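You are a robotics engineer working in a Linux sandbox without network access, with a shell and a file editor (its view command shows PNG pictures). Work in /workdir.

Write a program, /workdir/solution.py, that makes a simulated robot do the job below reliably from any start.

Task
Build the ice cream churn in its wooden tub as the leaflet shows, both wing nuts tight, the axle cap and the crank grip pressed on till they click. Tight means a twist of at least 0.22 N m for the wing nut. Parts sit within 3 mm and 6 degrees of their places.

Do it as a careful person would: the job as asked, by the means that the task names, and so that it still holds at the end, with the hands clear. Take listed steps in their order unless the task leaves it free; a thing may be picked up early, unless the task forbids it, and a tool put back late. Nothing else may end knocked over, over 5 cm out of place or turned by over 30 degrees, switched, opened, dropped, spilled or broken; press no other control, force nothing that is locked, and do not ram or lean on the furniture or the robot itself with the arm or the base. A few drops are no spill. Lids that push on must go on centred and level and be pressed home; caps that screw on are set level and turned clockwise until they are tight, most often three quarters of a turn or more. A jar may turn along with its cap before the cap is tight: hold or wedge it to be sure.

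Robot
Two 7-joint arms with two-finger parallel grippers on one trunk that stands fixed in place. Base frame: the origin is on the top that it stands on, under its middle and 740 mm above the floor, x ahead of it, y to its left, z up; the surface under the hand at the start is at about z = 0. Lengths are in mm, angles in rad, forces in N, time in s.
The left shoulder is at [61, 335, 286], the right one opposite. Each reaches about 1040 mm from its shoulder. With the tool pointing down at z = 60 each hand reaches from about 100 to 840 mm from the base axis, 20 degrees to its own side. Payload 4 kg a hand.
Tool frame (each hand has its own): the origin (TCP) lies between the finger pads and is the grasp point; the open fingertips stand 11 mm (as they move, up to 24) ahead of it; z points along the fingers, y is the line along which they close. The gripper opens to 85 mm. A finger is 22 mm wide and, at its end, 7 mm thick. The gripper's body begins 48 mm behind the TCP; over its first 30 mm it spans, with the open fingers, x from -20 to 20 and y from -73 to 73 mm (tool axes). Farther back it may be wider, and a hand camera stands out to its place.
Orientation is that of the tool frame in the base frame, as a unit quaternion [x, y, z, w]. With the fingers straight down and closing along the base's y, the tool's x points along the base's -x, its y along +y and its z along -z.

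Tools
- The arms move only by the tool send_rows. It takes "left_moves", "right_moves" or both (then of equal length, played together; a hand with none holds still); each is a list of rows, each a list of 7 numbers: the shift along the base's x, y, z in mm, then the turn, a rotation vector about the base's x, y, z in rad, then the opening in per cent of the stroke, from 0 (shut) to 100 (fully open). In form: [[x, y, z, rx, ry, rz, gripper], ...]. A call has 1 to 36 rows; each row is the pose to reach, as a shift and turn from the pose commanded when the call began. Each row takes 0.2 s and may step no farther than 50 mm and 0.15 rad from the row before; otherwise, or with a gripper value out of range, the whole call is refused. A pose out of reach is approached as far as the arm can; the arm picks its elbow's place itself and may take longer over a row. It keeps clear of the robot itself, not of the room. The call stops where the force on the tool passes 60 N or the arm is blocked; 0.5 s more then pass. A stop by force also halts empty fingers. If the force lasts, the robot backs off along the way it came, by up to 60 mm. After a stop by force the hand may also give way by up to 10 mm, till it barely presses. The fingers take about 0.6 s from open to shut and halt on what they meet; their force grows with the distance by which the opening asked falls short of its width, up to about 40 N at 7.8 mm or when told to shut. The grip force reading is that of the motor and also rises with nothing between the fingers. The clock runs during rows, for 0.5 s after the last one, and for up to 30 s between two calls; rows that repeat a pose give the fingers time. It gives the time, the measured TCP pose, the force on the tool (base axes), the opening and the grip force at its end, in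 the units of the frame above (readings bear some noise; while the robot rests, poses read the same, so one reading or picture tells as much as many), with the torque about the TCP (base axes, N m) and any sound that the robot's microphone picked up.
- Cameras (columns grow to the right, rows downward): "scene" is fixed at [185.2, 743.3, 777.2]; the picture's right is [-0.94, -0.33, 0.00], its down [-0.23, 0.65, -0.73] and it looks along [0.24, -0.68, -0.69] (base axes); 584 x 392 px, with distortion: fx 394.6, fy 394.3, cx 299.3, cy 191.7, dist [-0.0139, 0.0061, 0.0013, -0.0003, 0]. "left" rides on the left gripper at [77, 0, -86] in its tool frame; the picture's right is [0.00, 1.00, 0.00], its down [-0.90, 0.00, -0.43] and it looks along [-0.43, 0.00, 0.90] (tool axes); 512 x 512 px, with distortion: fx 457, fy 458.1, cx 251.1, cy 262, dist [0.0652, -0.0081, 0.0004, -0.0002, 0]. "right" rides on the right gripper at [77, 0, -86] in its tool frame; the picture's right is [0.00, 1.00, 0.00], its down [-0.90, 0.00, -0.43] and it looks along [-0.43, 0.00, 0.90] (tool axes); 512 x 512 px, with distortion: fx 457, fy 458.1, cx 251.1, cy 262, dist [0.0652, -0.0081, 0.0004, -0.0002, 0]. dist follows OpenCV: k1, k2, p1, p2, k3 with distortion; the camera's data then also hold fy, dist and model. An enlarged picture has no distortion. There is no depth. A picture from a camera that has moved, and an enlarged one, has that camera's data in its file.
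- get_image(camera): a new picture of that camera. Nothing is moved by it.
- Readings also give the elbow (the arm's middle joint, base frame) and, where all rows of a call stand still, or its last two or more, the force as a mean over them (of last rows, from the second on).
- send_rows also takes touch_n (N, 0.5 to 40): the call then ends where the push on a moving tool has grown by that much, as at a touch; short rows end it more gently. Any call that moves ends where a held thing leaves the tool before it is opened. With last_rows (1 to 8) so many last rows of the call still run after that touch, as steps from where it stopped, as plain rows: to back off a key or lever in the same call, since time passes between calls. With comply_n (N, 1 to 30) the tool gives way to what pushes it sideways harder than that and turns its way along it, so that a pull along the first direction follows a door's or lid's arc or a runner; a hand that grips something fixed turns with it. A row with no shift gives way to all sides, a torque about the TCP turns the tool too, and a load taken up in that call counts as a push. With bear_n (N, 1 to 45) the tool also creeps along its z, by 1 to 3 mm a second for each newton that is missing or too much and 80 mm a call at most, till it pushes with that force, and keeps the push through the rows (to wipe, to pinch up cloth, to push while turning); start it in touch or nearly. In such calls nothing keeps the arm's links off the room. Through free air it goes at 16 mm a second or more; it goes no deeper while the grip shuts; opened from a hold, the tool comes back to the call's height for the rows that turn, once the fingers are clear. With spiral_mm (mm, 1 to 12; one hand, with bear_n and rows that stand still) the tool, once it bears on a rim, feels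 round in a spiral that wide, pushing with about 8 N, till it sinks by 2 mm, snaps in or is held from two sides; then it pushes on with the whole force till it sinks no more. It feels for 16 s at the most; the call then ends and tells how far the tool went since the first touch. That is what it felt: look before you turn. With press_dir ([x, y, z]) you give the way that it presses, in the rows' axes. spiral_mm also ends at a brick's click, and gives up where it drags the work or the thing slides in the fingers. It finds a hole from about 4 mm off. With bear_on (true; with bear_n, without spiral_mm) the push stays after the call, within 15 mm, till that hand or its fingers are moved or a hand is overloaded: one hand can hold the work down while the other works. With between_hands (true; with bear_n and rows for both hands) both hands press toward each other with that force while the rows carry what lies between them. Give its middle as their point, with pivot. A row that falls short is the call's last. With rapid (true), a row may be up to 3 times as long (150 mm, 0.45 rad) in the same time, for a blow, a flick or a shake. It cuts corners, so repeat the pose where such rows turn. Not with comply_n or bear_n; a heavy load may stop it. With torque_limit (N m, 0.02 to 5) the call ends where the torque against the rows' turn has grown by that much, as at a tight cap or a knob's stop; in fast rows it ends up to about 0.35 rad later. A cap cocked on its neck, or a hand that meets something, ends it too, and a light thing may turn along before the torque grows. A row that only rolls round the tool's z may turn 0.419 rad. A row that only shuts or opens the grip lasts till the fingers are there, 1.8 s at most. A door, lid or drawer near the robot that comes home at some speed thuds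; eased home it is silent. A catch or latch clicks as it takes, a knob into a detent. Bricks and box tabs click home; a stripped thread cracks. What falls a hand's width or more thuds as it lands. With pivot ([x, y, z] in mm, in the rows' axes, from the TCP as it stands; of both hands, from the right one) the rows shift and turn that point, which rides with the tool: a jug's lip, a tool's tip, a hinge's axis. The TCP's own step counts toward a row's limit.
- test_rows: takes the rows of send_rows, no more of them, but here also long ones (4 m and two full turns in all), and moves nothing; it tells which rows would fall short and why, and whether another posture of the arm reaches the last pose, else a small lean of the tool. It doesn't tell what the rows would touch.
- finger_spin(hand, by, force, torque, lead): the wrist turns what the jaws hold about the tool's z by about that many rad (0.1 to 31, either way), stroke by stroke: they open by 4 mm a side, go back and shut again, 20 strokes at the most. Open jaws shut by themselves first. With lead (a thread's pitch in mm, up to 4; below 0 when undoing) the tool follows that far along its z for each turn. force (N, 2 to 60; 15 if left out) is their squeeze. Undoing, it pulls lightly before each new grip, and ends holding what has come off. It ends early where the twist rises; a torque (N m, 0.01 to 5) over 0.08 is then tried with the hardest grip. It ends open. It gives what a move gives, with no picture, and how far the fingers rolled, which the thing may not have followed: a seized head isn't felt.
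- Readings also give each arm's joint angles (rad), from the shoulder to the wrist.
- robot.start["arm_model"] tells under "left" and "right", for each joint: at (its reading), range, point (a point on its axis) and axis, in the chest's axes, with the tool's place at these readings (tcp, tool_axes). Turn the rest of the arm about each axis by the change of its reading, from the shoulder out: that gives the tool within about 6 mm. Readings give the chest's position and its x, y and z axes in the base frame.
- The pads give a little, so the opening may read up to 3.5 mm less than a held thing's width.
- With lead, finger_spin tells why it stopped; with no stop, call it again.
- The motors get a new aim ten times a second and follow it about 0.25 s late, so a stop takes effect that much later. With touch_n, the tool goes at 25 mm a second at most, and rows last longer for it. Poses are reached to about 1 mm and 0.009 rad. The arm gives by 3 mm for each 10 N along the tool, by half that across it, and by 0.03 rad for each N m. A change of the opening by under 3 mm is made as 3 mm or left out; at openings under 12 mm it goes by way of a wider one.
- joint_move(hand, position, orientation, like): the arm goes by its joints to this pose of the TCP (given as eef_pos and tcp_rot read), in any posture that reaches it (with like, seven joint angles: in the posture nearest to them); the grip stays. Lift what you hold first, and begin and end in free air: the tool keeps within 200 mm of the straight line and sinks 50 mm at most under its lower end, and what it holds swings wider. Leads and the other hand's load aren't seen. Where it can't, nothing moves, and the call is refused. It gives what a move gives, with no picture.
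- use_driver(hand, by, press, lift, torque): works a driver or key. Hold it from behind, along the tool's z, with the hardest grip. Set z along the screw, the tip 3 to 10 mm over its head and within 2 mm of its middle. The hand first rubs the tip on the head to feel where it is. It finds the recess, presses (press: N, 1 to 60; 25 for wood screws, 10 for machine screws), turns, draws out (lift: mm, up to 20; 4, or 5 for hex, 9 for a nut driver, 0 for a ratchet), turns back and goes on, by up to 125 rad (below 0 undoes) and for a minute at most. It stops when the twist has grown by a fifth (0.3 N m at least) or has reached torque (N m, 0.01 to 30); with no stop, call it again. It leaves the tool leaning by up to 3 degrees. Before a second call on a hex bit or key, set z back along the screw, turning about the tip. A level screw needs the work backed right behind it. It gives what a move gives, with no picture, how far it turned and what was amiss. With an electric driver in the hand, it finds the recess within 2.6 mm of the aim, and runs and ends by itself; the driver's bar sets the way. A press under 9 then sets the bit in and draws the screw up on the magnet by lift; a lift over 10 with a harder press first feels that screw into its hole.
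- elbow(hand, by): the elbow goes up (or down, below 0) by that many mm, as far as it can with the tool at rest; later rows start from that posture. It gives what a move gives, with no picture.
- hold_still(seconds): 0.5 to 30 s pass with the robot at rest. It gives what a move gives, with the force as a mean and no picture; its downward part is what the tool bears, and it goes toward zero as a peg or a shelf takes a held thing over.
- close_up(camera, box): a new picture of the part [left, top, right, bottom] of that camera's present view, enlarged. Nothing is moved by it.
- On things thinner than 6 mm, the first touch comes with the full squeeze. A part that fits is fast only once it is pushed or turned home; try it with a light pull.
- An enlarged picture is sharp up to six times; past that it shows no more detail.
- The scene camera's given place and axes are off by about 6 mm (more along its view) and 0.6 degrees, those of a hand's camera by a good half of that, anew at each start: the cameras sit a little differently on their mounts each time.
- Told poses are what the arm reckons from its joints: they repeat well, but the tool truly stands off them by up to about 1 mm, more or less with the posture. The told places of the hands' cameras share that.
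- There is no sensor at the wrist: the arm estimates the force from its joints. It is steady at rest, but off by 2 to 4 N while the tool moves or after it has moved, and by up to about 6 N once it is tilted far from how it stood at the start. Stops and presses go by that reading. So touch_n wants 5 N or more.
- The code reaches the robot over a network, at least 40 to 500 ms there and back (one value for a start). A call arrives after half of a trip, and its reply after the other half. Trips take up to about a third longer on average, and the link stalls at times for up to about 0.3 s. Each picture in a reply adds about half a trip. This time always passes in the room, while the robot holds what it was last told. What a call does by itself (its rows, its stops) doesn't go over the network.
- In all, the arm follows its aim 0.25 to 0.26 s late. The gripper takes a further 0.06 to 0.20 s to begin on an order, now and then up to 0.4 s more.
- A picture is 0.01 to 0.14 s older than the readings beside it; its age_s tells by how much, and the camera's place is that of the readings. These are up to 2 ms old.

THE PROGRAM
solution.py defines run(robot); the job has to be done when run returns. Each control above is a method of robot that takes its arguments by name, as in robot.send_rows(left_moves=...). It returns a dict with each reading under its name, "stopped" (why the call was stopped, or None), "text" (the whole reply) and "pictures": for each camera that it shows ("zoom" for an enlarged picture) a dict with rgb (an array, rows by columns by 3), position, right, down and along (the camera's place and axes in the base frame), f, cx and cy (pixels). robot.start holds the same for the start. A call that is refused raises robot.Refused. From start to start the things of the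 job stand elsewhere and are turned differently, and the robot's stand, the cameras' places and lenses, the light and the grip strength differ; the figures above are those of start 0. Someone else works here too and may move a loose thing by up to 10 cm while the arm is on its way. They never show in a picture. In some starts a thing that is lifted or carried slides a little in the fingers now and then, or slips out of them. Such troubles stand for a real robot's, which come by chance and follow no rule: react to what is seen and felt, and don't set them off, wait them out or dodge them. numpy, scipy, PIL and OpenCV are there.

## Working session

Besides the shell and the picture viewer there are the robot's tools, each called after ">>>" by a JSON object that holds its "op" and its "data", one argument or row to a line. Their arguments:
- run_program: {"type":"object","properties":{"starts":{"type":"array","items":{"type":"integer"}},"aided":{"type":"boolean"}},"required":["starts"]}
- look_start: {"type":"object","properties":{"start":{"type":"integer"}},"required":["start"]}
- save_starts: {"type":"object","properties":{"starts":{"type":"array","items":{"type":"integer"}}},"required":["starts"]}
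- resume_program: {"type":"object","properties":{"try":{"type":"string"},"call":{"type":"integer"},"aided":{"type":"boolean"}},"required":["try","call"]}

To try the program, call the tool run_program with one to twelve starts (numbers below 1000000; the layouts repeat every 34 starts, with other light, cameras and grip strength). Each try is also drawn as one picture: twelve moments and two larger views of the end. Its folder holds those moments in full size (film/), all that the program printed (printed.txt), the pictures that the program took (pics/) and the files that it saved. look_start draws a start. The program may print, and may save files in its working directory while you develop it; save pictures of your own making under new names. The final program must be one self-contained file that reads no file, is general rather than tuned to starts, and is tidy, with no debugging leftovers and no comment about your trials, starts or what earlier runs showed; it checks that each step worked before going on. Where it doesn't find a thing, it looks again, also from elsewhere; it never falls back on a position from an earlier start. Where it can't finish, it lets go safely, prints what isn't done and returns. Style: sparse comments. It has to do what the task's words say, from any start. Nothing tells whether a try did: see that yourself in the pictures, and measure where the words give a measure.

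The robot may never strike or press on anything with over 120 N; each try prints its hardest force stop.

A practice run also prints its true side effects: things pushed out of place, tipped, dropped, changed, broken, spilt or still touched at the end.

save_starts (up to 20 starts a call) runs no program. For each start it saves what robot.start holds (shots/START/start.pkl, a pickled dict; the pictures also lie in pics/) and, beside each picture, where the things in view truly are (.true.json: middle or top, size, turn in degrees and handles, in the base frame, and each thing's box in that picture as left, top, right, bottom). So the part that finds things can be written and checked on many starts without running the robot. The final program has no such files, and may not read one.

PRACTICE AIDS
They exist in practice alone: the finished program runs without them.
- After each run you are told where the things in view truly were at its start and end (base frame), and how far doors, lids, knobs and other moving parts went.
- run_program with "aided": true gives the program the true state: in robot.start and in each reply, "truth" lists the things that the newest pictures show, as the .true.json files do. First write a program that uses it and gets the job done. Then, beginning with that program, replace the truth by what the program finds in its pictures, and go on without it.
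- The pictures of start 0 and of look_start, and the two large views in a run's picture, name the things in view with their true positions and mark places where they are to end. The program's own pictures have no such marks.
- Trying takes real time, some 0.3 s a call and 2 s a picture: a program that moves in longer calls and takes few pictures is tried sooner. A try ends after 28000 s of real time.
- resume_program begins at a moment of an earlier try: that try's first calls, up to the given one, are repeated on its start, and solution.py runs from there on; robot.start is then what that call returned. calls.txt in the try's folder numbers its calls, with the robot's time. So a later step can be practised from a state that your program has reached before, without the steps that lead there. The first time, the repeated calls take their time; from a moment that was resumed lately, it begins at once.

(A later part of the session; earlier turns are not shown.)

```bash
cd /workdir; ls dev; wc -l dev/p[0-9]*.py; cat dev/p8_scout.py
```

```text
build.sh
c1.py
c2.py
c3.py
d_aid.py
d_data.py
d_drop.py
d_fit.py
d_log.py
d_rec.py
d_sift.py
d_slip.py
d_state.py
e1.py
e2.py
e3.py
e4.py
e5.py
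e6.py
ed.py
fake.py
layout.py
m.py
mount0.pkl
mount0b.pkl
p1_base.py
p2_shape.py
p3_parts.py
p4_view.py
p5_arm.py
p6_rig.py
p7_plan.py
p8_scout.py
p9_job.py
pr.sh
ref_mounts.pkl
resume.py
s1.py
sc.py
stats.py
t.py
t2.py
t3.py
t4.py
t5.py
u.py
x0.py
x1.py
   150 dev/p1_base.py
   171 dev/p2_shape.py
   220 dev/p3_parts.py
   388 dev/p4_view.py
    55 dev/p5_arm.py
   306 dev/p6_rig.py
   200 dev/p7_plan.py
   215 dev/p8_scout.py
   555 dev/p9_job.py
  2260 total

# ---------------------------------------------------------------- finding things

FRONT = np.array([400.0, 0, 0])
NEAR_FIELDS = [(-250, 170), (-250, -140), (250, -140), (250, 170)]
FAR_FIELDS = [(0, -220), (-400, 0), (0, 220), (400, 0), (-420, 280), (-420, -280), (420, -280), (420, 280), (0, 0)]
BY_SIZE = (BRIDGE, CRANK, BLOCK, CAN, COVER, SMALL_GEAR, BUSH, GRIP, LARGE_GEAR, CAP, PADDLE, NUT)


class Scout:
    """Finds the tub and the parts with the hands' cameras."""

    def __init__(self, rig):
        self.rig = rig
        self.tub, self.leaflet = Thing(TUB), Thing(LEAFLET)
        self.parts = [Thing(step.kind) for step in STEPS]
        self.tub.seat = np.eye(4)
        self.calibrated = set()
        self.memory = None
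        rig.things = [self.tub, self.leaflet, *self.parts]

    def look_down(self, target, height, roll=0.0):
        """Takes a camera to where it sees the target from above, and tells whether it could."""
        rig = self.rig
        hands = [rig.hand] if rig.held else [rig.hand, other(rig.hand)]
        options = sorted(itertools.product((0, 0.15, 0.35, 0.55, 0.75), hands), key=lambda o: o[0] + 0.3 * (o[1] != rig.hand))
        for back, hand in options:
            for aim in (FRONT, rig.arms[hand].root[:3, 3]):
                T = rig.vantage(hand, target + height * (Z + back * way(heading(aim - target))), target, roll)
                if rig.can_pass(hand, [T], 20):
                    rig.travel(hand, T)
                    return True
        return False

    def find_tub(self):
        rig = self.rig
        for aside in (0, -150, 150):
            rig.travel(rig.hand, rig.vantage(rig.hand, FRONT + (0, 20, 700), FRONT + aside * Y))
            view = rig.view(rig.hand)
            free = uncovered(view, [], rig.fixed[rig.hand])
            found = [locate(view, TUB, np.eye(4), view.on_plane(uv, TUB.blob[1]), 45) for uv in patches(view, TUB, free, 4)]
            score, T = max(found, key=lambda f: f[0], default=(0, None))
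            if score > 0.7 * TUB.clarity:
                self.tub.T = T
                return
        raise Trouble("the tub is not to be seen")

    def find_leaflet(self):
        """The leaflet stands behind the tub, before the wall; that tells the tub's back from its front."""
        rig = self.rig
        sides = sorted((self.tub.T, self.tub.T @ turn(Z * PI)), key=lambda T: -T[0, 1])
        for roll, T in itertools.product((0, 0.6), sides):
            look = rig.vantage(rig.hand, FRONT + (0, 20, 650), apply(T, (0, 390, 130)), roll)
            if rig.can_pass(rig.hand, [look], 20):
                rig.travel(rig.hand, look)
                rest = turn(Z * (yaw_of(T) - 0.35))
                score, found = search(rig.view(rig.hand), LEAFLET.shape, rest, 0.7, apply(T, (0, 385, 0)), 130)
                if score > 0.7 * LEAFLET.clarity:
                    self.tub.T, self.leaflet.T, rig.wall = T, found, T @ shift(y=500)
                    return
        raise Trouble("the leaflet is not to be seen")

    def move_churn(self, change):
        for thing in self.rig.things:
            if thing.seat is not None:
                thing.T = change @ thing.T

    @property
    def anchor(self):
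        """What shows best where the churn is."""
        return next((part for part in self.parts if part.kind is BRIDGE and part.seat is not None), self.tub)

    def track(self, view, least, turning=0.05):
        """Brings the churn's pose up to date if it shows clearly enough near where it was."""
        anchor = self.anchor
        others = self.rig.in_sight(anchor)
        T = refine([view], anchor.shape, anchor.T, (3, 3, 0, 0, 0, turning), 5.0, others)
        if seen := view.score(anchor.shape, T, others) > least * anchor.kind.clarity:
            self.move_churn(T @ inv(anchor.T))
        return seen

    def calibrate(self, hand):
        """Finds how the camera sits on its hand, from pictures of the tub."""
        rig, views, tools = self.rig, [], []
        if hand in self.calibrated:
            return
        centre = apply(self.tub.T, (0, 0, 80))
        outward = turn(Z * heading(centre - rig.arms[hand].root[:3, 3]))
        for roll in sorted((-1.8, 0, 1.8), key=lambda roll: roll * rig.joints(hand)[6]):
            poses = (pose(centre) @ outward @ turn(Y * (PI - lean)) @ turn(Z * (PI + roll)) @ shift(40, 0, -270)
                     for lean in (0, 0.15, 0.3, 0.5, 0.7, -0.2))
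            T = next((T for T in poses if rig.can_pass(hand, [T], 20)), None)
            if T is not None:
                rig.travel(hand, T)
                views.append(rig.view(hand))
                tools.append(rig.tool(hand))
        if len(views) < 2:
            raise Trouble("the tub can't be looked at")
        error, T = calibrate(views, tools, self.tub.T, rig.scenery(self.tub))
        rig.mount[hand] = rig.mount[hand] @ error
        self.move_churn(T @ inv(self.tub.T))
        self.calibrated.add(hand)

    def measure_tub(self):
        """Finds the churn again from above, after it may have moved."""
        rig, anchor = self.rig, self.anchor
        for roll in (0, 1.2, -1.2):
            if self.look_down(apply(self.tub.T, (0, 0, 100)), 360, roll):
                view, before = rig.view(rig.hand), anchor.T
                found = search(view, anchor.shape, turn(-Z) @ before, 2, anchor.middle, 110, rig.in_sight(*rig.things))[1]
                for guess in (before, found):
                    self.move_churn(guess @ inv(anchor.T))
                    if self.track(view, 0.7 - 0.15 * (guess is found)):
                        return
                self.move_churn(before @ inv(anchor.T))
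        raise Trouble("the tub is not to be seen")

    def confirm(self, part, poses):
        """The score and pose of a part in an enlarged picture, the best of these guesses at one place."""
        rig, kind = self.rig, part.kind
        points = np.concatenate([apply(T, kind.shape.sparse) for T in poses])
        view, others = rig.view(rig.hand, np.r_[points - 8, points + 8]), rig.scenery()
        found = [locate(view, kind, T, apply(T, kind.shape.middle), 5 + 3 * (len(poses) > 1), others, strict=True) for T in poses]
        score, T = max(((score + part.credit(T), T) for score, T in found), key=lambda f: f[0])
        return score * (rig.clearance(rig.hand, raised(apply(T, kind.shape.sparse), 0), floor=-200) > 0.5), T

    def scan(self, parts):
        """Looks for these parts in the present view; one that was lost may rest in any way."""
        rig = self.rig
        view = rig.view(rig.hand)
        for part in sorted(parts, key=lambda part: BY_SIZE.index(part.kind)):
            kind, others, places = part.kind, rig.scenery(), []
            rests = kind.rests if part.last_seen is not None or kind is GRIP else kind.rests[:1]
            heights = [min(kind.blob[1], 0.7 * apply(rest, kind.shape.sparse)[:, 2].max()) for rest in rests]
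            radius = 4 + 0.15 * np.ptp(kind.shape.box, axis=0).max()
            for uv in patches(view, kind, uncovered(view, others, rig.fixed[rig.hand]), 8 if kind is NUT else 3):
                found = [locate(view, kind, rest, view.on_plane(uv, z), radius, others) for rest, z in zip(rests, heights)]
                if found := [f for f in found if f[0] > 0.35 * kind.clarity]:
                    places.append((max(score for score, _ in found), [T for _, T in found]))
            places.sort(key=lambda place: -place[0])
            score, T = max((self.confirm(part, poses) for _, poses in places[:4]), key=lambda f: f[0], default=(0, None))
            if score > 0.78 * kind.clarity:
                part.T = T @ about((0, 0, 5), X * PI) if kind is SMALL_GEAR and T[2, 2] < 0 else T

    def sweep(self, parts, fields):
        """Scans these fields of the table till all the parts are found, and tells whether they are."""
        for target, height, roll in fields:
            if self.look_down(target, height, roll):
                self.scan([part for part in parts if part.T is None])
            if all(part.T is not None for part in parts):
                return True
        return False

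    def find(self, parts):
        fields = [(apply(self.tub.T, (*at, 0)), 560, 0) for at in NEAR_FIELDS]
        fields += [(apply(self.tub.T, (*at, 0)), 450, 0.8) for at in FAR_FIELDS + NEAR_FIELDS]
        if not self.sweep(parts, fields):
            raise NotFound("not found: " + ", ".join(part.name for part in parts if part.T is None))

    def outlooks(self, centre, height):
        """Tool poses from which the camera sees a point from three sides."""
        rig, hand, poses = self.rig, self.rig.hand, []
        inward = heading(rig.arms[hand].root[:3, 3] - centre)
        for side in (0, 2.1, -2.1):
            eyes = (centre + height * (Z + 0.28 * way(inward + side) + back * way(inward)) for back in np.arange(0, 0.9, 0.1))
            tools = (rig.vantage(hand, eye, centre + 0.08 * height * way(inward)) for eye in eyes)
            poses += itertools.islice((T for T in tools if rig.can_pass(hand, [T], 20)), 1)
        return poses

    def look_from(self, hand, tool, around=None):
        self.rig.travel(hand, tool)
        return self.rig.view(hand, around)

    def memorise(self):
        """Takes pictures of the churn as it is, against which a part will show that falls on it."""
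        rig = self.rig
        rig.set_fingers(rig.hand, STROKE)
        tools = self.outlooks(apply(self.tub.T, (0, 0, 110)), 380)
        loose = [(part.shape, part.T) for part in self.parts if part.seat is None and part.T is not None]
        self.memory = rig.hand, tools, [self.look_from(rig.hand, T) for T in tools], loose

    def search_churn(self, part, guesses):
        """Looks for a part on, in or against the churn, where it differs from the pictures that were kept of it."""
        rig, (hand, tools, earlier, loose) = self.rig, self.memory
        rig.set_fingers(hand, STROKE)
        views = [self.look_from(hand, T) for T in tools]
        masks = [view.changes(old) * uncovered(view, loose, np.zeros((0, 4))) for view, old in zip(views, earlier)]
        return self.fit_marked(part, hand, tools, views, masks, self.tub.T[:3, 3], 200, guesses)

    def fit_marked(self, part, hand, tools, views, masks, centre, reach, guesses=()):
        """Finds a part, however it lies, at the place that is marked in the pictures from these tool poses."""
        rig, shape = self.rig, part.shape
        others = rig.scenery()
        centre = marked_place(views, masks, centre, reach, shape.extent, others)
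        around = centre + (1.1 * shape.extent + 12) * directions(30)
        close = [self.look_from(hand, T, around) for T in tools[::-1]][::-1]
        for near, view, mask in zip(close, views, masks):
            near.heed(view.as_seen_by(near, mask, centre[2]))
        _, score, T = fit_anyhow(close, part.kind, centre, guesses, others)[0]
        if score + part.credit(T) > 0.5 * part.kind.clarity:
            part.T = T
        return part.T is not None

    def find_again(self, part, guesses):
        """Looks for a part round the place where it was lost, on the churn, and then over the whole table."""
        near = apply(part.last_seen, part.shape.middle) * (1, 1, 0)
        searches = [lambda: self.sweep([part], [(near, 380, 0), (near, 380, 1.5)]), lambda: self.search_churn(part, guesses)]
        if not any(search() for search in searches[::1 if norm(near - self.tub.T[:3, 3]) > 150 else -1]):
            self.find([part])

    def survey(self):
        self.find_tub()
        self.find_leaflet()
        self.calibrate(self.rig.hand)
        self.find(self.parts)
```

```bash
cd /workdir; cat dev/p9_job.py
```

```text
# ---------------------------------------------------------------- the job

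PECKS = [(0, 0), (0, 0)] + [(1, k * PI / 2) for k in (0, 2, 1, 3)] + [(1.7, k * PI / 4) for k in (1, 5, 3, 7, 0, 4, 2, 6)]
MESHING = [(0.6, 0), (1.4, 0)] + [(1.4, side * a) for a in (0.04, 0.08, 0.12, 0.16) for side in (1, -1)]
PITCH = 1.25
STUD_REACH = 690
PUSH_FITS = (CAP, GRIP)
ROCKING = (-0.38, 0.16, -0.08, 0.025)


class Job:
    def __init__(self, robot):
        self.rig = Rig(robot)
        self.scout, self.planner = Scout(self.rig), Planner(self.rig)
        self.tub = self.scout.tub

    def built(self, kind):
        return next((t for t in self.rig.things if t.kind is kind and t.seat is not None), None)

    # ---- taking and leaving parts

    def approach(self, part, plan):
        """Brings the open fingers round a part, which is measured twice on the way."""
        rig, hand, kind = self.rig, plan.hand, part.kind
        self.scout.calibrate(hand)
        part.T, opening = plan.start, plan.width + WIDE
        self.planner.shunned.append(part.T @ plan.grasp)
        if opening < rig.width(hand):
            rig.set_fingers(hand, opening)
        rig.opening[hand] = opening
        tool = part.T @ plan.grasp
        looks = (tool @ shift(-x, 0, -z) for z in (110, 85, 60) for x in (45, 20, 0))
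        rig.travel(hand, next((T for T in looks if rig.can_pass(hand, [T, tool @ shift(z=-45)], 4)), tool @ shift(z=-45)))
        others = rig.scenery(part)
        first = rig.view(hand, part.surroundings(14))
        score, T = locate(first, kind, part.T, part.middle, 12, others, sweep=0.8)
        if score < 0.55 * kind.clarity:
            raise Missed(f"the {part.name} is not where it was")
        part.T = relabel(kind, T, part.T)
        if not self.planner.stance(hand, [part], part.T @ plan.grasp, opening, 40, 15):
            raise Trouble(f"the {part.name} needs another grasp")
        rig.glide(hand, part.T @ plan.grasp @ shift(z=-42))
        rig.check_move(hand)
        second = rig.view(hand, part.surroundings(8))
        T = refine([first, second], part.shape, part.T, (5, 5, 1, 0, 0, 0.1), 2.0, others)
        if second.score(part.shape, T, others) < 0.35 * kind.clarity:
            raise Missed(f"the {part.name} is not where it was")
        part.T = shift(z=part.T[2, 3] - T[2, 3]) @ T
        rig.glide(hand, part.T @ plan.grasp, pace=6, touch_n=12)
        if rig.now["stopped"]:
            raise Missed(f"the fingers met something at the {part.name}")

    def pick(self, part, plan):
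        rig, hand = self.rig, plan.hand
        self.approach(part, plan)
        hold = inv(rig.tool(hand)) @ part.T
        hold[1, 3] = inv(plan.grasp)[1, 3]
        rig.set_fingers(hand, 0)
        if not max(1.5, plan.width - 6) < rig.width(hand) < plan.width + 4:
            raise Missed(f"the fingers missed the {part.name}")
        rig.held, rig.hold, rig.squeezed = part, hold, rig.width(hand)
        self.planner.shunned.pop()
        rig.lift_clear(hand)
        self.measure_hold()

    def measure_hold(self):
        """Measures how the held part sits in the fingers, where it may have slid or swung."""
        rig, part = self.rig, self.rig.held
        points = apply(rig.load, part.shape.sparse)
        view = rig.view(rig.hand, np.r_[points - 6, points + 6])
        frame = rig.tool(rig.hand) @ shift(z=finger_tip(rig.width(rig.hand)) - 4)
        score, T = fit_hold(view, part.shape, rig.load, frame)
        if score < 0.3 * part.kind.clarity:
            raise Unclear(f"it is not clear how the {part.name} sits in the fingers")
        rig.hold = inv(rig.tool(rig.hand)) @ T

    def lower(self, T, pace):
        """Lowers the held part to T unless it meets something, and tells how far above T it is."""
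        rig = self.rig
        rig.glide(rig.hand, T @ inv(rig.hold), pace=pace, touch_n=7)
        return rig.load[2, 3] - T[2, 3]

    def release(self):
        rig = self.rig
        rig.held.T, rig.held = rig.load, None
        self.back_off()

    def back_off(self):
        rig, hand = self.rig, self.rig.hand
        rig.set_fingers(hand, max(rig.opening[hand], min(rig.width(hand) + LOOSE, STROKE)))
        rig.glide(hand, rig.tool(hand) @ shift(z=-24), pace=10)

    def put_down(self, goals):
        """Leaves the held part on the table in one of these poses, the first if it can."""
        rig, hand, part = self.rig, self.rig.hand, self.rig.held
        stances = [(self.planner.stance(hand, [part], T @ inv(rig.hold), rig.width(hand) + LOOSE, 24, 30), T) for T in goals]
        costs = [(stance[0] + (T is not goals[0]), T) for stance, T in stances if stance]
        if not costs:
            raise Trouble(f"there is no place for the {part.name}")
        goal = min(costs, key=lambda option: option[0])[1]
        rig.travel(hand, shift(z=30) @ goal @ inv(rig.hold))
        with contextlib.suppress(Unclear):
            self.measure_hold()
        if self.lower(shift(z=6) @ goal, 5) < 15:
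            self.lower(shift(z=-2) @ goal, 1.5)
        self.release()
        part.T = goal
        rig.lift_clear(hand)

    def set_aside(self):
        """Leaves the held part anywhere: upright if that can be done, else as it hangs."""
        rig, part = self.rig, self.rig.held
        rig.lift_clear(rig.hand)
        spots = self.planner.spots(part)
        hanging = part.shape.grounded(pose(rot=rig.load[:3, :3]))
        for rest in (np.eye(4), hanging):
            goals = [T for spot in spots for T in self.planner.placings(part, spot, rest, 2 * PI)]
            if any(self.planner.stance(rig.hand, [part], T @ inv(rig.hold), rig.width(rig.hand) + LOOSE, 24, 30) for T in goals):
                break
        self.put_down(goals)

    # ---- putting parts in

    def seat_by(self, step, mouth):
        """Where a part belongs, going by one of its mouths."""
        hosts = mouth.host, next((m.host for m in step.mouths if m.keyed), TUB)
        seat, keyed = (host.T @ inv(host.seat) @ step.seat for host in map(self.built, hosts))
        return seat @ turn(Z * yaw_of(inv(seat) @ keyed))

    def entry(self, step, mouth, spin, rise=0.0):
        """The pose of a part as it comes to a mouth, or some way before that."""
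        return self.seat_by(step, mouth) @ shift(z=mouth.entry - step.seat[2, 3] + rise) @ spin

    def feature(self, step, mouth):
        """The host of a mouth, the mouth's middle, and the piece of the host that shows where it is."""
        host = self.built(mouth.host)
        middle = apply(inv(host.seat), (*step.seat[:2, 3], mouth.height))
        return host, apply(host.T, middle), host.shape.near(middle, mouth.size or 130)

    def lookout(self, step, spin):
        """A tool pose near the seat from which the mouth shows past the held part, and its height over the mouth."""
        rig, hand, first = self.rig, self.rig.hand, step.mouths[0]
        host, _, piece = self.feature(step, next((m for m in step.mouths if m.size), first))
        points = apply(host.T, piece.edges[::len(piece.edges) // 40 + 1, :3])
        best = -np.inf, None, None
        for rise, x, y in itertools.product((22, 12, 35, 55, 85, 120, 150), (55, 30, 0, -40), (0, 45, -45)):
            over = self.entry(step, first, spin, rise) @ inv(rig.hold)
            look = over @ shift(-x, y)
            merit = -0.002 * (2 * abs(rise - 22) + abs(x - 55) + abs(y))
            if merit + 1 > best[0]:
                merit += rig.camera_at(hand, look).sees(points, [(rig.held.shape, look @ rig.hold), *rig.scenery(host)]).mean()
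                if merit > best[0] and rig.can_pass(hand, [look, over], 6):
                    best = merit, look, rise
        if best[1] is None:
            raise Trouble("there is no room over the seat")
        return best[1:]

    def track_churn(self):
        """Brings the churn's pose up to date from where the hand is."""
        if not self.scout.track(self.rig.view(self.rig.hand), 0.35, 0.01 if self.built(BRIDGE) else 0.001):
            raise Trouble("the tub is not where it was")

    def aim(self, step, spin):
        """Brings the held part over its seat, and measures on the way where the mouths are."""
        rig, hand = self.rig, self.rig.hand
        look, rise = self.lookout(step, spin)
        rig.travel(hand, look)
        self.measure_hold()
        self.track_churn()
        for mouth in step.mouths:
            if mouth.size:
                host, middle, piece = self.feature(step, mouth)
                view = rig.view(hand, middle + (mouth.size + 5) * np.r_[np.eye(3), -np.eye(3)])
                yaws = np.linspace(-0.8, 0.7, 16) if mouth.keyed or mouth.host is PADDLE else [0]
                score, T = pinpoint(view, piece, host.T, middle, yaws, rig.in_sight(host))
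                if score > 0.25:
                    host.T = T
        rig.glide(hand, self.entry(step, step.mouths[0], spin, rise) @ inv(rig.hold))
        rig.check_move(hand)
        self.measure_hold()

    def enter(self, step, mouth, spin):
        """Lowers the held part into a mouth; where it meets the rim, it tries again a little aside."""
        rig, hand = self.rig, self.rig.hand
        entry = self.entry(step, mouth, spin)
        if rig.load[2, 3] > entry[2, 3] + 7 and not any(self.lower(entry @ shift(z=4), 5) < 2.5 for _ in range(3)):
            raise Trouble("something is in the way")
        if mouth.play:
            asides = [pose(mouth.play * r * way(yaw_of(rig.tool(hand)) + a)) for r, a in PECKS]
        else:
            outward = self.built(BRIDGE).T[:3, 0]
            asides = [pose(out * outward) @ about(entry[:3, 3], Z * a) for out, a in MESHING]
        if rig.held.kind is BUSH and mouth.host is BRIDGE:
            twist = about(entry[:3, 3], Z * 0.7 * np.sign(rig.joints(hand)[6] * rig.arms[hand].signs[6]))
            asides[2:] = [aside @ twist for aside in asides[:10]]
        for k, aside in enumerate(asides):
            if k:
                rig.glide(hand, aside @ entry @ shift(z=3) @ inv(rig.hold), pace=2)
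            if self.lower(aside @ entry @ shift(z=-4.5), 1.5) < 2:
                return
        raise Trouble(f"the {rig.held.name} does not go in")

    def settle(self, step):
        """Lowers the held part the rest of the way, easing it to and fro if it sticks."""
        rig = self.rig
        _, _, axis, at = self.seat_by(step, step.mouths[-1])[:3].T
        seat = pose(axis * (at[2] - rig.load[2, 3])) @ rig.load
        short = 5.0 if step.kind in PUSH_FITS else 2.5
        for k, (r, a) in enumerate(PECKS[:6]):
            if k:
                rig.glide(rig.hand, shift(z=2) @ rig.tool(rig.hand))
            twist = turn(Z * 0.15 * (k % 2) * (step.kind.period == 0))
            if self.lower(shift(z=-1.5) @ pose(0.7 * r * way(a)) @ seat @ twist, 3) < 1.5 + short:
                return
        if rig.load[2, 3] > at[2] + short + 3:
            raise Trouble(f"the {rig.held.name} does not go home")

    def line_up(self, step, spin):
        """Centres the held part on the bridge and turns it, with what is geared to it, into line."""
        rig, bridge = self.rig, self.built(BRIDGE)
        seat = bridge.T @ inv(bridge.seat) @ step.seat @ spin
        aside = np.clip((seat - rig.load)[:2, 3], -1.5, 1.5)
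        turned = about(rig.load[:3, 3], Z * yaw_of(inv(rig.load) @ seat))
        rig.glide(rig.hand, shift(*aside, 0.8) @ turned @ rig.tool(rig.hand))

    def insert(self, step, spin):
        rig = self.rig
        for tries_left in (2, 1, 0):
            try:
                self.aim(step, spin)
                rig.heard = ""
                for mouth in step.mouths:
                    self.enter(step, mouth, spin)
                if step.kind is NUT:
                    return self.start_thread()
                self.settle(step)
                if step.kind in (SMALL_GEAR, LARGE_GEAR, CRANK):
                    self.line_up(step, spin)
                return
            except Trouble as trouble:
                if not (tries_left and rig.held):
                    raise
                report(trouble)
                rig.lift_clear(rig.hand)
                self.scout.measure_tub()

    def measure(self, part, yaws=(0,)):
        """The score of a part close before the hand, whose pose is brought up to date."""
        view, others = self.rig.view(self.rig.hand, part.surroundings(6)), self.rig.scenery(part)
        T = max((part.T @ turn(Z * yaw) for yaw in yaws), key=lambda T: view.score(part.shape, T, others, slack=1.0))
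        part.T = refine([view], part.shape, T, (1.5, 1.5, 1, 0.02, 0.02, 0.1), 3.0, others)
        return view.score(part.shape, part.T, others)

    def inspect(self, part, step):
        """Checks that a part that was let go sits in its seat, and counts it as built in."""
        seat, sag = self.seat_by(step, step.mouths[-1]), SAG if part.kind is CRANK else np.eye(4)
        part.T, part.seat = part.T @ sag, None
        if self.measure(part) < 0.3 * part.kind.clarity:
            raise Lost(f"the {part.name} is not in its seat")
        miss, pushed = inv(seat) @ part.T @ inv(sag), part.kind in PUSH_FITS
        if norm(miss[:2, 3]) > 4 or miss[2, 3] > (9 if pushed else 4) or lean_of(miss) > 0.1:
            raise Trouble(f"the {part.name} does not sit right")
        part.seat = step.seat
        part.T = relabel(part.kind, seat @ flat(*miss[:2, 3] * pushed, yaw_of(miss)), self.tub.T @ step.seat) @ sag

    # ---- wing nuts

    def stroke_start(self, at, hold):
        """The heading of a nut from which the wrist best makes a clockwise half turn."""
        def strain(yaw):
            ends = [self.rig.arms[self.rig.hand].solve(pose(at) @ turn(Z * (yaw - a)) @ inv(hold)) for a in (0, PI / 2, PI)]
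            return np.inf if any(q is None for q in ends) else max(abs(q[6]) for q in ends)

        return min(np.arange(0, 2 * PI, 0.1), key=strain)

    def start_thread(self):
        """Sets the held nut on its stud, gives it half a turn and tries it with a light pull."""
        rig, hand = self.rig, self.rig.hand
        self.lower(shift(z=-3) @ rig.load, 1)
        rig.roll(hand, -PI, 0.16, -PITCH / 2, torque_limit=0.6)
        before, height = rig.push(hand), rig.load[2, 3]
        rig.glide(hand, shift(z=4) @ rig.tool(hand), pace=0.8, touch_n=7)
        if not rig.now["stopped"] and before - rig.push(hand) < 5:
            raise Trouble("the wing nut did not take the thread")
        rig.glide(hand, shift(z=height - rig.load[2, 3]) @ rig.tool(hand))

    def feels_tight(self, slack):
        """Turns on in small steps, and tells whether the twist comes to about twice what is asked."""
        rig, twists = self.rig, []
        while len(twists) < 10:
            twists.append(rig.twist(rig.hand) - slack)
            recent = np.mean(twists[-3:])
            if twists[-1] > 0.75 or (len(twists) >= 3 and recent > 0.48):
                return True
            if len(twists) >= 4 and recent < 0.15:
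                break
            rig.roll(rig.hand, -0.1, 0.06)
        return False

    def tighten(self, nut):
        """Runs a nut down by half turns. The fingers hold its hub, and their edges drive its wings."""
        rig, hand, down = self.rig, self.rig.hand, nut.seat[2, 3]
        grasp = grasp_of(NUT.holds[0], np.eye(4), 0, 0)
        start, idle = self.stroke_start(nut.T[:3, 3], inv(grasp)), []
        rig.set_fingers(hand, 48)
        if norm(rig.tool(hand)[:3, 3] - apply(nut.T, grasp[:3, 3])) > 10:
            rig.travel(hand, flat(*nut.T[:2, 3], start, nut.T[2, 3] + 24) @ grasp)
        for _ in range(22):
            rig.roll(hand, wrap(start - yaw_of(rig.tool(hand) @ inv(grasp)) - 2.1) + 2.1, 0.4)
            idle.append(rig.twist(hand))
            if self.measure(nut) < 0.4 * NUT.clarity:
                nut.seat = None
                raise Lost("the wing nut is not on its stud")
            early = wrap(yaw_of(nut.T) - start + 1.1, PI) - 1.1
            nut.T = flat(*nut.T[:2, 3], start + early, max(nut.T[2, 3], down))
            rig.glide(hand, nut.T @ grasp, pace=5, touch_n=12)
            rig.set_fingers(hand, 0)
            hold = inv(rig.tool(hand)) @ nut.T
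            rig.roll(hand, -PI - early, 0.16, -PITCH / 2, torque_limit=0.5)
            resists = rig.now["stopped"] or rig.twist(hand) - np.median(idle) > 0.3
            tight = resists and nut.T[2, 3] < down + 2.5 and self.feels_tight(np.median(idle))
            nut.T = rig.tool(hand) @ hold
            rig.set_fingers(hand, 48)
            if tight:
                return self.back_off()
        raise Trouble("the wing nut does not come tight")

    # ---- push fits

    def hover(self, part, places, yaws=np.arange(24) * PI / 12, along=()):
        """Takes open fingers to just over a built-in part that is to go through these places, and gives the grasp."""
        hand, grasp = self.planner.steady(part, places, yaws, along)
        self.scout.calibrate(hand)
        self.rig.set_fingers(hand, part.kind.holds[0].width + WIDE)
        self.rig.travel(hand, pose(places[0]) @ grasp @ shift(z=-30))
        self.track_churn()
        return grasp

    def press(self, part):
        """Presses a part on with the shut fingertips, harder and harder till it clicks."""
        rig, hand, axis = self.rig, self.rig.hand, part.T[:3, 2]
        if rig.clicked:
            return
        tool = pose(apply(part.T, Z * part.shape.box[1, 2]), rig.tool(hand)[:3, :3]) @ shift(z=-finger_tip(0))
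        rig.glide(hand, pose(14 * axis) @ tool)
        rig.set_fingers(hand, 0)
        idle, depth = rig.push(hand), 0.0
        rig.glide(hand, pose(-3 * axis) @ tool, pace=2, touch_n=7)
        while not rig.clicked and rig.push(hand) - idle < 49 and depth < 30 and rig.tool(hand)[2, 3] > tool[2, 3] - 7:
            rig.rows(hand, np.outer((-1, -2), (*axis, 0, 0, 0)))
            depth += 2
        rig.rows(hand, np.outer(np.linspace(0, depth + 12, 6)[1:], (*axis, 0, 0, 0)))
        if not rig.clicked:
            raise Trouble(f"the {part.name} did not click")

    def crank_stroke(self, angles):
        """Pushes the grip through these angles round the axle. It is stiff on its pin, so the fingers stay loose."""
        rig, crank, grip = self.rig, self.built(CRANK), self.built(GRIP)

        def places():
            return np.array([apply(about(crank.T[:3, 3], Z * a) @ crank.T, (62, 0, 7)) for a in angles])

        middle = yaw_of(crank.T) + (min(angles) + max(angles)) / 2
        grasp = self.hover(grip, places()[::3], (middle, middle + PI), [crank])
        self.measure_crank()
        rig.glide(rig.hand, pose(places()[0]) @ grasp, pace=5, touch_n=12)
        rig.check_move(rig.hand)
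        rig.set_fingers(rig.hand, GRIP.holds[0].width + 3)
        rig.rows(rig.hand, np.c_[places() - places()[0], 0 * places()], touch_n=12)
        reached = apply(rig.tool(rig.hand) @ inv(grasp), (0, 0, 0))
        crank.T = flat(*crank.T[:2, 3], heading(reached - crank.T[:3, 3]), crank.T[2, 3])
        self.back_off()
        self.measure_crank()

    def measure_crank(self):
        crank = self.built(CRANK)
        if self.measure(crank, np.linspace(-0.45, 0.45, 31)) < 0.4 * CRANK.clarity:
            raise Trouble("the crank is not where it should be")
        self.built(GRIP).T = crank.T @ shift(62, 0, 7)

    def crank_forward(self):
        """Turns the crank clockwise till it points outward, and rocks it there to even out the play in the gears."""
        crank, bridge = self.built(CRANK), self.built(BRIDGE)
        crank.T = crank.T @ inv(SAG)
        for _ in range(10):
            angle = wrap(yaw_of(crank.T) - yaw_of(bridge.T) - 2) + 2
            if abs(angle) < 0.04:
                return
            stops = [0, -0.9] if angle > 0.9 else [0, *np.subtract(ROCKING, angle)]
            try:
                self.crank_stroke(np.concatenate([np.linspace(a, b, int(abs(b - a) / 0.1) + 2) for a, b in zip(stops, stops[1:])]))
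            except Trouble as trouble:
                report(trouble)
                self.recover()
                self.scout.measure_tub()
        raise Trouble("the crank does not turn")

    # ---- the whole

    def stud_offset(self):
        """The way from the farther stud to the base of the arm that would screw its nut on."""
        bases = [self.rig.arms[hand].root[:3, 3] for hand in self.planner.screwing_hands()]
        studs = apply(self.tub.T, [step.seat[:3, 3] for step in STEPS if step.kind is NUT])
        return max((min(((base - stud) * (1, 1, 0) for base in bases), key=norm) for stud in studs), key=norm)

    def draw_tub(self, offset):
        """Slides the tub by its rim, no farther than it takes to bring both studs within reach."""
        rig, tub = self.rig, self.tub
        length = min(norm(offset) - STUD_REACH + 12, 40)
        ways = itertools.product((0, 0.3, -0.3, 0.6, -0.6), (0, 0.25, -0.25, 0.5, -0.5), (rig.hand, other(rig.hand)), (0, PI))
        for aside, along, hand, flip in ways:
            pull = pose(length * way(heading(offset) + aside))
            angle = heading(offset) + aside + along - yaw_of(tub.T)
            grasp = grasp_of(Pinch(89 * way(angle) + 104 * Z, angle, 8, 8), tub.T, flip, 0)
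            room = rig.clearance(hand, raised(apply(pull @ tub.T, tub.shape.skin[::7]), 0), [tub], -200)
            stances = [self.planner.stance(hand, [], tub.T @ grasp, 24, 45, 30),
                       self.planner.stance(hand, [tub], pull @ tub.T @ grasp, 24, 24, 30)]
            if room > 3 and all(stances):
                break
        else:
            raise Trouble("the tub is too far away")
        self.scout.calibrate(hand)
        rig.travel(hand, tub.T @ grasp @ shift(z=-110))
        rig.set_fingers(hand, 24)
        rig.glide(hand, tub.T @ grasp, pace=6, touch_n=12)
        if not rig.now["stopped"]:
            rig.set_fingers(hand, 0)
            rig.glide(hand, pull @ rig.tool(hand), pace=3, touch_n=30)
            tub.T = pull @ tub.T
        self.recover()
        self.scout.measure_tub()

    def advance(self, part, step):
        """Makes the next move with a part that is not yet in its seat."""
        rig, seat = self.rig, self.seat_by(step, step.mouths[0])
        plan = self.planner.to_seat(part, part.T, step, seat)
        if plan is None:
            plan = self.planner.to_stop(part, step, seat)
            self.pick(part, plan)
            self.put_down(plan.goals)
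            if lean_of(part.T) > 0.01 or part.last_seen is not None:
                part.forget()
            return
        spin = inv(seat) @ plan.goals[0]
        self.pick(part, plan)
        if part.kind is NUT:
            spin = turn(Z * (self.stroke_start(seat[:3, 3], rig.hold) - yaw_of(seat)))
        self.insert(step, spin)
        if part.kind is NUT:
            part.T, part.seat, rig.held = rig.load, step.seat, None
        else:
            self.release()
            self.inspect(part, step)

    def recover(self):
        """Gets the hand empty and into free air."""
        if self.rig.held:
            self.set_aside()
        else:
            self.back_off()
            self.rig.lift_clear(self.rig.hand)

    def choose(self, step):
        """The part for a step: the one that sits in its seat, or else the handiest of its kind."""
        parts = [part for part in self.scout.parts if part.kind is step.kind]
        seated = [part for part in parts if part.seat is step.seat]
        loose = [part for part in parts if part.seat is None]
        seat = self.seat_by(step, step.mouths[0])
        return seated[0] if seated else min(loose, key=lambda part: self.planner.to_seat(part, part.T, step, seat) is None)

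    def guesses(self, step):
        """Poses in which a part may have come to rest in its seat or on the way down to it."""
        seat, period = self.seat_by(step, step.mouths[0]), step.kind.period
        rises = sorted({0, 3, 6, *(mouth.entry - step.seat[2, 3] for mouth in step.mouths)})
        return [seat @ flat(0, 0, yaw, rise) for rise in rises for yaw in np.arange(0, period or 0.1, PI / 24)]

    def build(self, step):
        """Does one step of the leaflet, and tries again where it fails."""
        part, trouble, searches = self.choose(step), None, 0
        self.scout.memorise()
        for _ in range(16):
            try:
                if trouble:
                    self.recover()
                    trouble = None
                if part.T is None:
                    self.scout.find_again(part, self.guesses(step))
                if part.seat is None:
                    self.advance(part, step)
                elif part.kind in PUSH_FITS:
                    self.hover(part, [part.T[:3, 3]])
                    self.inspect(part, step)
                    self.rig.heard = ""
                if part.seat is not None:
                    if part.kind is NUT:
                        self.tighten(part)
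                    elif part.kind in PUSH_FITS:
                        self.press(part)
                    return self.rig.lift_clear(self.rig.hand)
            except Trouble as error:
                report(trouble := error)
                if isinstance(error, Lost):
                    part.forget()
                if isinstance(error, Missed):
                    part.mirages.append(part.last_seen)
                if (searches := searches + isinstance(error, NotFound)) > 1:
                    break
        raise Trouble(f"the {part.name} could not be built in")

    def complete(self, steps):
        """Works through a list of steps and turns the crank; a cap that pops off its catch then is pressed again."""
        while steps:
            self.build(steps[0])
            steps.pop(0)
        self.rig.heard = ""
        self.crank_forward()
        if "pop" in self.rig.heard:
            self.build(STEPS[-1])

    def prepare(self):
        self.scout.survey()
        self.planner.ground = Delaunay([thing.middle[:2] for thing in self.scout.parts])
        for _ in range(2):
            if norm(self.stud_offset()) > STUD_REACH:
                self.draw_tub(self.stud_offset())

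    def let_go(self):
        """Lowers what is still held onto whatever is under it."""
        if self.rig.held:
            self.lower(shift(z=-300) @ self.rig.load, 9)
            self.release()

    def stand_back(self):
        for action in (self.recover, self.let_go, lambda: self.rig.fold(self.rig.hand)):
            try:
                action()
            except Trouble as trouble:
                report(trouble)


def report(trouble):
    print(f"Trouble: {trouble}.")


def run(robot):
    job, left = Job(robot), list(STEPS)
    try:
        job.prepare()
        job.complete(left)
    except Trouble as trouble:
        report(trouble)
    finally:
        job.stand_back()
    print("Not done: " + ", ".join(step.kind.name for step in left) if left else "The churn is built.")
```

```bash
cd /workdir; cat dev/p1_base.py dev/p2_shape.py
```

```text
"""Builds the ice cream churn in its tub, in the order of the leaflet.

Lengths are in mm and angles in rad; poses are 4 x 4 matrices.
"""
import collections
import contextlib
import copy
import functools
import itertools

import cv2
import numpy as np
from numpy.linalg import inv
from scipy.ndimage import gaussian_filter, median_filter
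from scipy.spatial import ConvexHull, Delaunay, cKDTree
from scipy.spatial.distance import cdist
from scipy.spatial.transform import Rotation

PI = np.pi
X, Y, Z = np.eye(3)
HANDS = ("left", "right")


class Trouble(Exception):
    """A step did not work out."""


class Refused(Trouble):
    """The robot would not make a move."""


class Unclear(Trouble):
    """A picture does not show how a part sits in the fingers."""


class Lost(Trouble):
    """A part has to be found again."""


class NotFound(Trouble):
    """A part shows nowhere."""


class Missed(Lost):
    """A part is not where it seemed to be."""


# ---------------------------------------------------------------- geometry

def unit(v):
    v = np.asarray(v, float)
    return v / np.maximum(np.linalg.norm(v, axis=-1, keepdims=True), 1e-12)


def norm(v):
    return float(np.linalg.norm(v))


def wrap(angle, period=2 * PI):
    return (angle + period / 2) % period - period / 2


def pose(at=(0, 0, 0), rot=None):
    T = np.eye(4)
    T[:3, 3] = at
    if rot is not None:
        T[:3, :3] = rot
    return T


def shift(x=0.0, y=0.0, z=0.0):
    return pose((x, y, z))


def turn(vector):
    return pose(rot=cv2.Rodrigues(np.asarray(vector, float))[0])


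def flat(x, y, yaw, z=0.0):
    return shift(x, y, z) @ turn(Z * yaw)


def about(point, vector):
    return pose(point) @ turn(vector) @ pose(-np.asarray(point))


def nudge(step):
    return pose(step[:3]) @ turn(step[3:])


def apply(T, points):
    return np.asarray(points, float) @ T[:3, :3].T + T[:3, 3]


def rotvec(T):
    return Rotation.from_matrix(T[:3, :3]).as_rotvec()


def heading(v):
    return float(np.arctan2(v[1], v[0]))


def yaw_of(T):
    return heading(T[:3, 0])


def lean_of(T):
    return angle_between(T[:3, 2], Z)


def way(angle):
    return np.array([np.cos(angle), np.sin(angle), 0.0])


def angle_between(a, b):
    return float(np.arctan2(norm(np.cross(a, b)), np.dot(a, b)))


def swing(a, b):
    """The shortest turn that takes direction a to b, as a rotation vector."""
    return unit(np.cross(a, b)) * angle_between(a, b)


def directions(count):
    """Unit vectors that are spread evenly over all ways."""
    z = np.linspace(-1, 1, 2 * count + 1)[1::2]
    return np.array([np.sqrt(1 - h * h) * way(2.4 * k) + h * Z for k, h in enumerate(z)])


def circle(r, at=(0, 0), first=0.0, last=2 * PI):
    a = np.linspace(first, last, 49)
    return np.c_[at[0] + r * np.cos(a), at[1] + r * np.sin(a)]


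def rectangle(width, depth, at=(0, 0)):
    return np.array([[1, -1], [1, 1], [-1, 1], [-1, -1]]) * (width / 2, depth / 2) + at


def spaced(path, step):
    """Evenly spaced points along a polyline, and its direction at each."""
    legs = np.diff(path, axis=0)
    ends = np.cumsum(np.linalg.norm(legs, axis=1))
    count = max(16, int(ends[-1] / step / 4) * 4)
    along = (np.arange(count) + 0.5) * ends[-1] / count
    k = np.searchsorted(ends, along)
    return path[k + 1] - unit(legs[k]) * (ends[k] - along)[:, None], unit(legs[k])


def raised(points, z):
    return np.c_[points, np.full(len(points), z)]

# ---------------------------------------------------------------- shapes

class Raster:
    """A plane figure, slightly shrunk, for quick inside tests."""

    def __init__(self, outline, holes=(), cell=0.25):
        self.low, self.cell = outline.min(0) - 1.0, cell
        size = ((outline.max(0) + 1.0 - self.low) / cell).astype(int) + 1
        mask = np.zeros(size[::-1], np.uint8)
        for ring, value in [(outline, 1)] + [(h, 0) for h in holes]:
            cv2.fillPoly(mask, [np.round((ring - self.low) / cell).astype(np.int32)], value)
        self.mask = cv2.erode(mask, np.ones((3, 3), np.uint8)) > 0

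    def holds(self, u, v):
        i = np.clip((u - self.low[0]) / self.cell + 0.5, 0, self.mask.shape[1] - 1).astype(int)
        j = np.clip((v - self.low[1]) / self.cell + 0.5, 0, self.mask.shape[0] - 1).astype(int)
        return self.mask[j, i]


class Shape:
    """The solids of a part and the edges that a camera can see of it.

    An edge sample is a row: a point, the tangent there, and for a rounded edge the normals
    of its two faces, as such an edge shows only where just one of them is turned to the eye.
    """

    def __init__(self, step):
        self.step = step
        self.edges = np.zeros((0, 12))
        self.walls = np.zeros((0, 6))
        self.solids = []
        self.skin = np.zeros((0, 3))

    def outline(self, ring, z, frame=np.eye(4), between=np.zeros((2, 2))):
        """Adds an anticlockwise outline at height z; a rounded one lies between two (outward, upward) slopes."""
        p, t = spaced(np.r_[ring, ring[:1]], self.step)
        t = raised(t, 0) @ frame[:3, :3].T
        normals = [up * np.cross(t, frame[:3, 2]) - out * frame[:3, 2] for out, up in between]
        self.edges = np.r_[self.edges, np.hstack([apply(frame, raised(p, z)), t, *normals])]
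        return self

    def line(self, a, b):
        a, b = np.array(a, float), np.array(b, float)
        count = max(2, int(norm(b - a) / self.step))
        p = a + np.outer((np.arange(count) + 0.5) / count, b - a)
        self.edges = np.r_[self.edges, np.c_[p, np.tile(unit(b - a), (count, 1)), 0 * p, 0 * p]]
        return self

    def prism(self, ring, z0, z1, holes=(), faces="tb", frame=np.eye(4)):
        """Adds an upright prism, with the edges of its top, bottom or vertical corners."""
        raster, back = Raster(ring, holes), inv(frame)

        def solid(p):
            q = apply(back, p)
            return raster.holds(q[..., 0], q[..., 1]) & (q[..., 2] > z0 + 0.3) & (q[..., 2] < z1 - 0.3)

        self.solids.append(solid)
        rim = np.r_[ring, spaced(np.r_[ring, ring[:1]], 1.5 * self.step)[0]]
        skin = [raised(rim, z) for z in np.linspace(z0, z1, int((z1 - z0) / self.step / 1.5) + 2)]
        grid = np.mgrid[tuple(map(slice, ring.min(0), ring.max(0), [2 * self.step] * 2))].reshape(2, -1).T
        skin.append(raised(grid[raster.holds(*grid.T)], z1))
        self.skin = np.r_[self.skin, apply(frame, np.concatenate(skin))]
        for face, z in (("b", z0), ("t", z1)):
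            if face in faces:
                for edge in (ring, *holes):
                    self.outline(edge, z, frame)
        if "v" in faces:
            for p in ring:
                self.line(apply(frame, [*p, z0]), apply(frame, [*p, z1]))
        return self

    def lathe(self, profile, rings=(), at=(0, 0), walls=None, soft=()):
        """Adds a turned solid; its (r, z) profile runs up the outside and down the inside."""
        profile = np.array(profile, float)
        raster = Raster(np.where(profile * (1, 0) + (0, 1) > 0, profile, -1.0))
        self.solids.append(lambda p: raster.holds(np.hypot(p[..., 0] - at[0], p[..., 1] - at[1]), p[..., 2]))
        for r, z in np.r_[profile, spaced(profile, 1.5 * self.step)[0]]:
            self.skin = np.r_[self.skin, raised(spaced(circle(r + 0.01, at), 1.5 * self.step)[0], z)]
        for r, z in profile[list(rings)]:
            self.outline(circle(r, at), z)
        for k in soft:
            self.outline(circle(profile[k, 0], at), profile[k, 1], between=np.diff(profile[k - 1:k + 2], axis=0))
        for k, (a, b) in enumerate(zip(profile, profile[1:])):
            if b[1] - a[1] > 1.5 and a[0] > 0 and (walls is None or k in walls):
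                count = max(1, round(norm(b - a) / self.step))
                for s in (np.arange(count) + 0.5) / count:
                    self.walls = np.r_[self.walls, [[*at, *(a + s * (b - a)), *unit(b - a)]]]
        return self

    def box(self):
        return np.array([self.skin.min(0), self.skin.max(0)])

    def tree(self):
        return cKDTree(self.skin)

    def sparse(self):
        """A few points that are spread over the whole surface."""
        picked, apart = [], np.full(len(self.skin), np.inf)
        while apart.max() > 5 and len(picked) < 150:
            picked.append(self.skin[apart.argmax()])
            apart = np.minimum(apart, np.linalg.norm(self.skin - picked[-1], axis=1))
        return np.array(picked)

    def middle(self):
        return self.sparse.mean(0)

    def extent(self):
        return np.linalg.norm(self.sparse - self.middle, axis=1).max()

    def hull(self):
        return ConvexHull(self.skin - self.middle).equations

    def bottom(self, T):
        return (self.skin @ T[2, :3]).min() + T[2, 3]

    def grounded(self, T):
        """The same pose, raised or lowered till the shape touches the table."""
        return shift(z=-self.bottom(T)) @ T

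    def settled(self, T):
        """The pose in which the shape comes to rest on the table when it is let go at T."""
        down = -T[2, :3]
        for _ in range(12):
            down = self.hull[np.argmin(self.hull[:, :3] @ down / self.hull[:, 3]), :3]
        return self.grounded(about(apply(T, self.middle), swing(T[:3, :3] @ down, -Z)) @ T)

    def near(self, point, radius):
        """The same solids, with only the edges round a point."""
        piece = copy.copy(self)
        piece.edges = self.edges[np.linalg.norm(self.edges[:, :3] - point, axis=1) < radius]
        x, y, r, z = self.walls.T[:4]
        piece.walls = self.walls[np.hypot(np.hypot(x - point[0], y - point[1]) + r, z - point[2]) < radius]
        return piece

    def samples(self, eye):
        """All edge samples, with the contours of turned solids as seen from the eye."""
        x, y, r, z, dr, dz = self.walls.T
        dx, dy = eye[0] - x, eye[1] - y
        cos = (r + dr / dz * (eye[2] - z)) / np.maximum(np.hypot(dx, dy), 1e-6)
        facing = ((eye - self.edges[:, None, :3]) * self.edges[:, 6:].reshape(-1, 2, 3)).sum(2)
        rows = [self.edges[facing.prod(1) <= 0, :6]]
        for side in (1, -1):
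            a = np.arctan2(dy, dx) + side * np.arccos(np.clip(cos, -1, 1))
            c, s = np.cos(a), np.sin(a)
            contour = np.c_[x + r * c, y + r * s, z, dr * c, dr * s, dz]
            rows.append(contour[abs(cos) < 0.9])
        return np.concatenate(rows)

    def hides(self, points, eye):
        """Which points have this shape between them and the eye."""
        low, high = self.box
        ray = unit(eye - points) + 1e-9
        a, b = (low - points) / ray, (high - points) / ray
        near, far = np.maximum(np.minimum(a, b).max(1), 0.8), np.maximum(a, b).min(1)
        hit = np.flatnonzero(near < far)
        hidden = np.zeros(len(points), bool)
        if len(hit):
            count = int(np.clip((far - near)[hit].max() / 0.8, 2, 120))
            s = near[hit, None] + (far - near)[hit, None] * np.linspace(0, 1, count) ** 1.5
            p = points[hit, None] + ray[hit, None] * s[..., None]
            for solid in self.solids:
                hidden[hit] |= solid(p).any(1)
        return hidden
```

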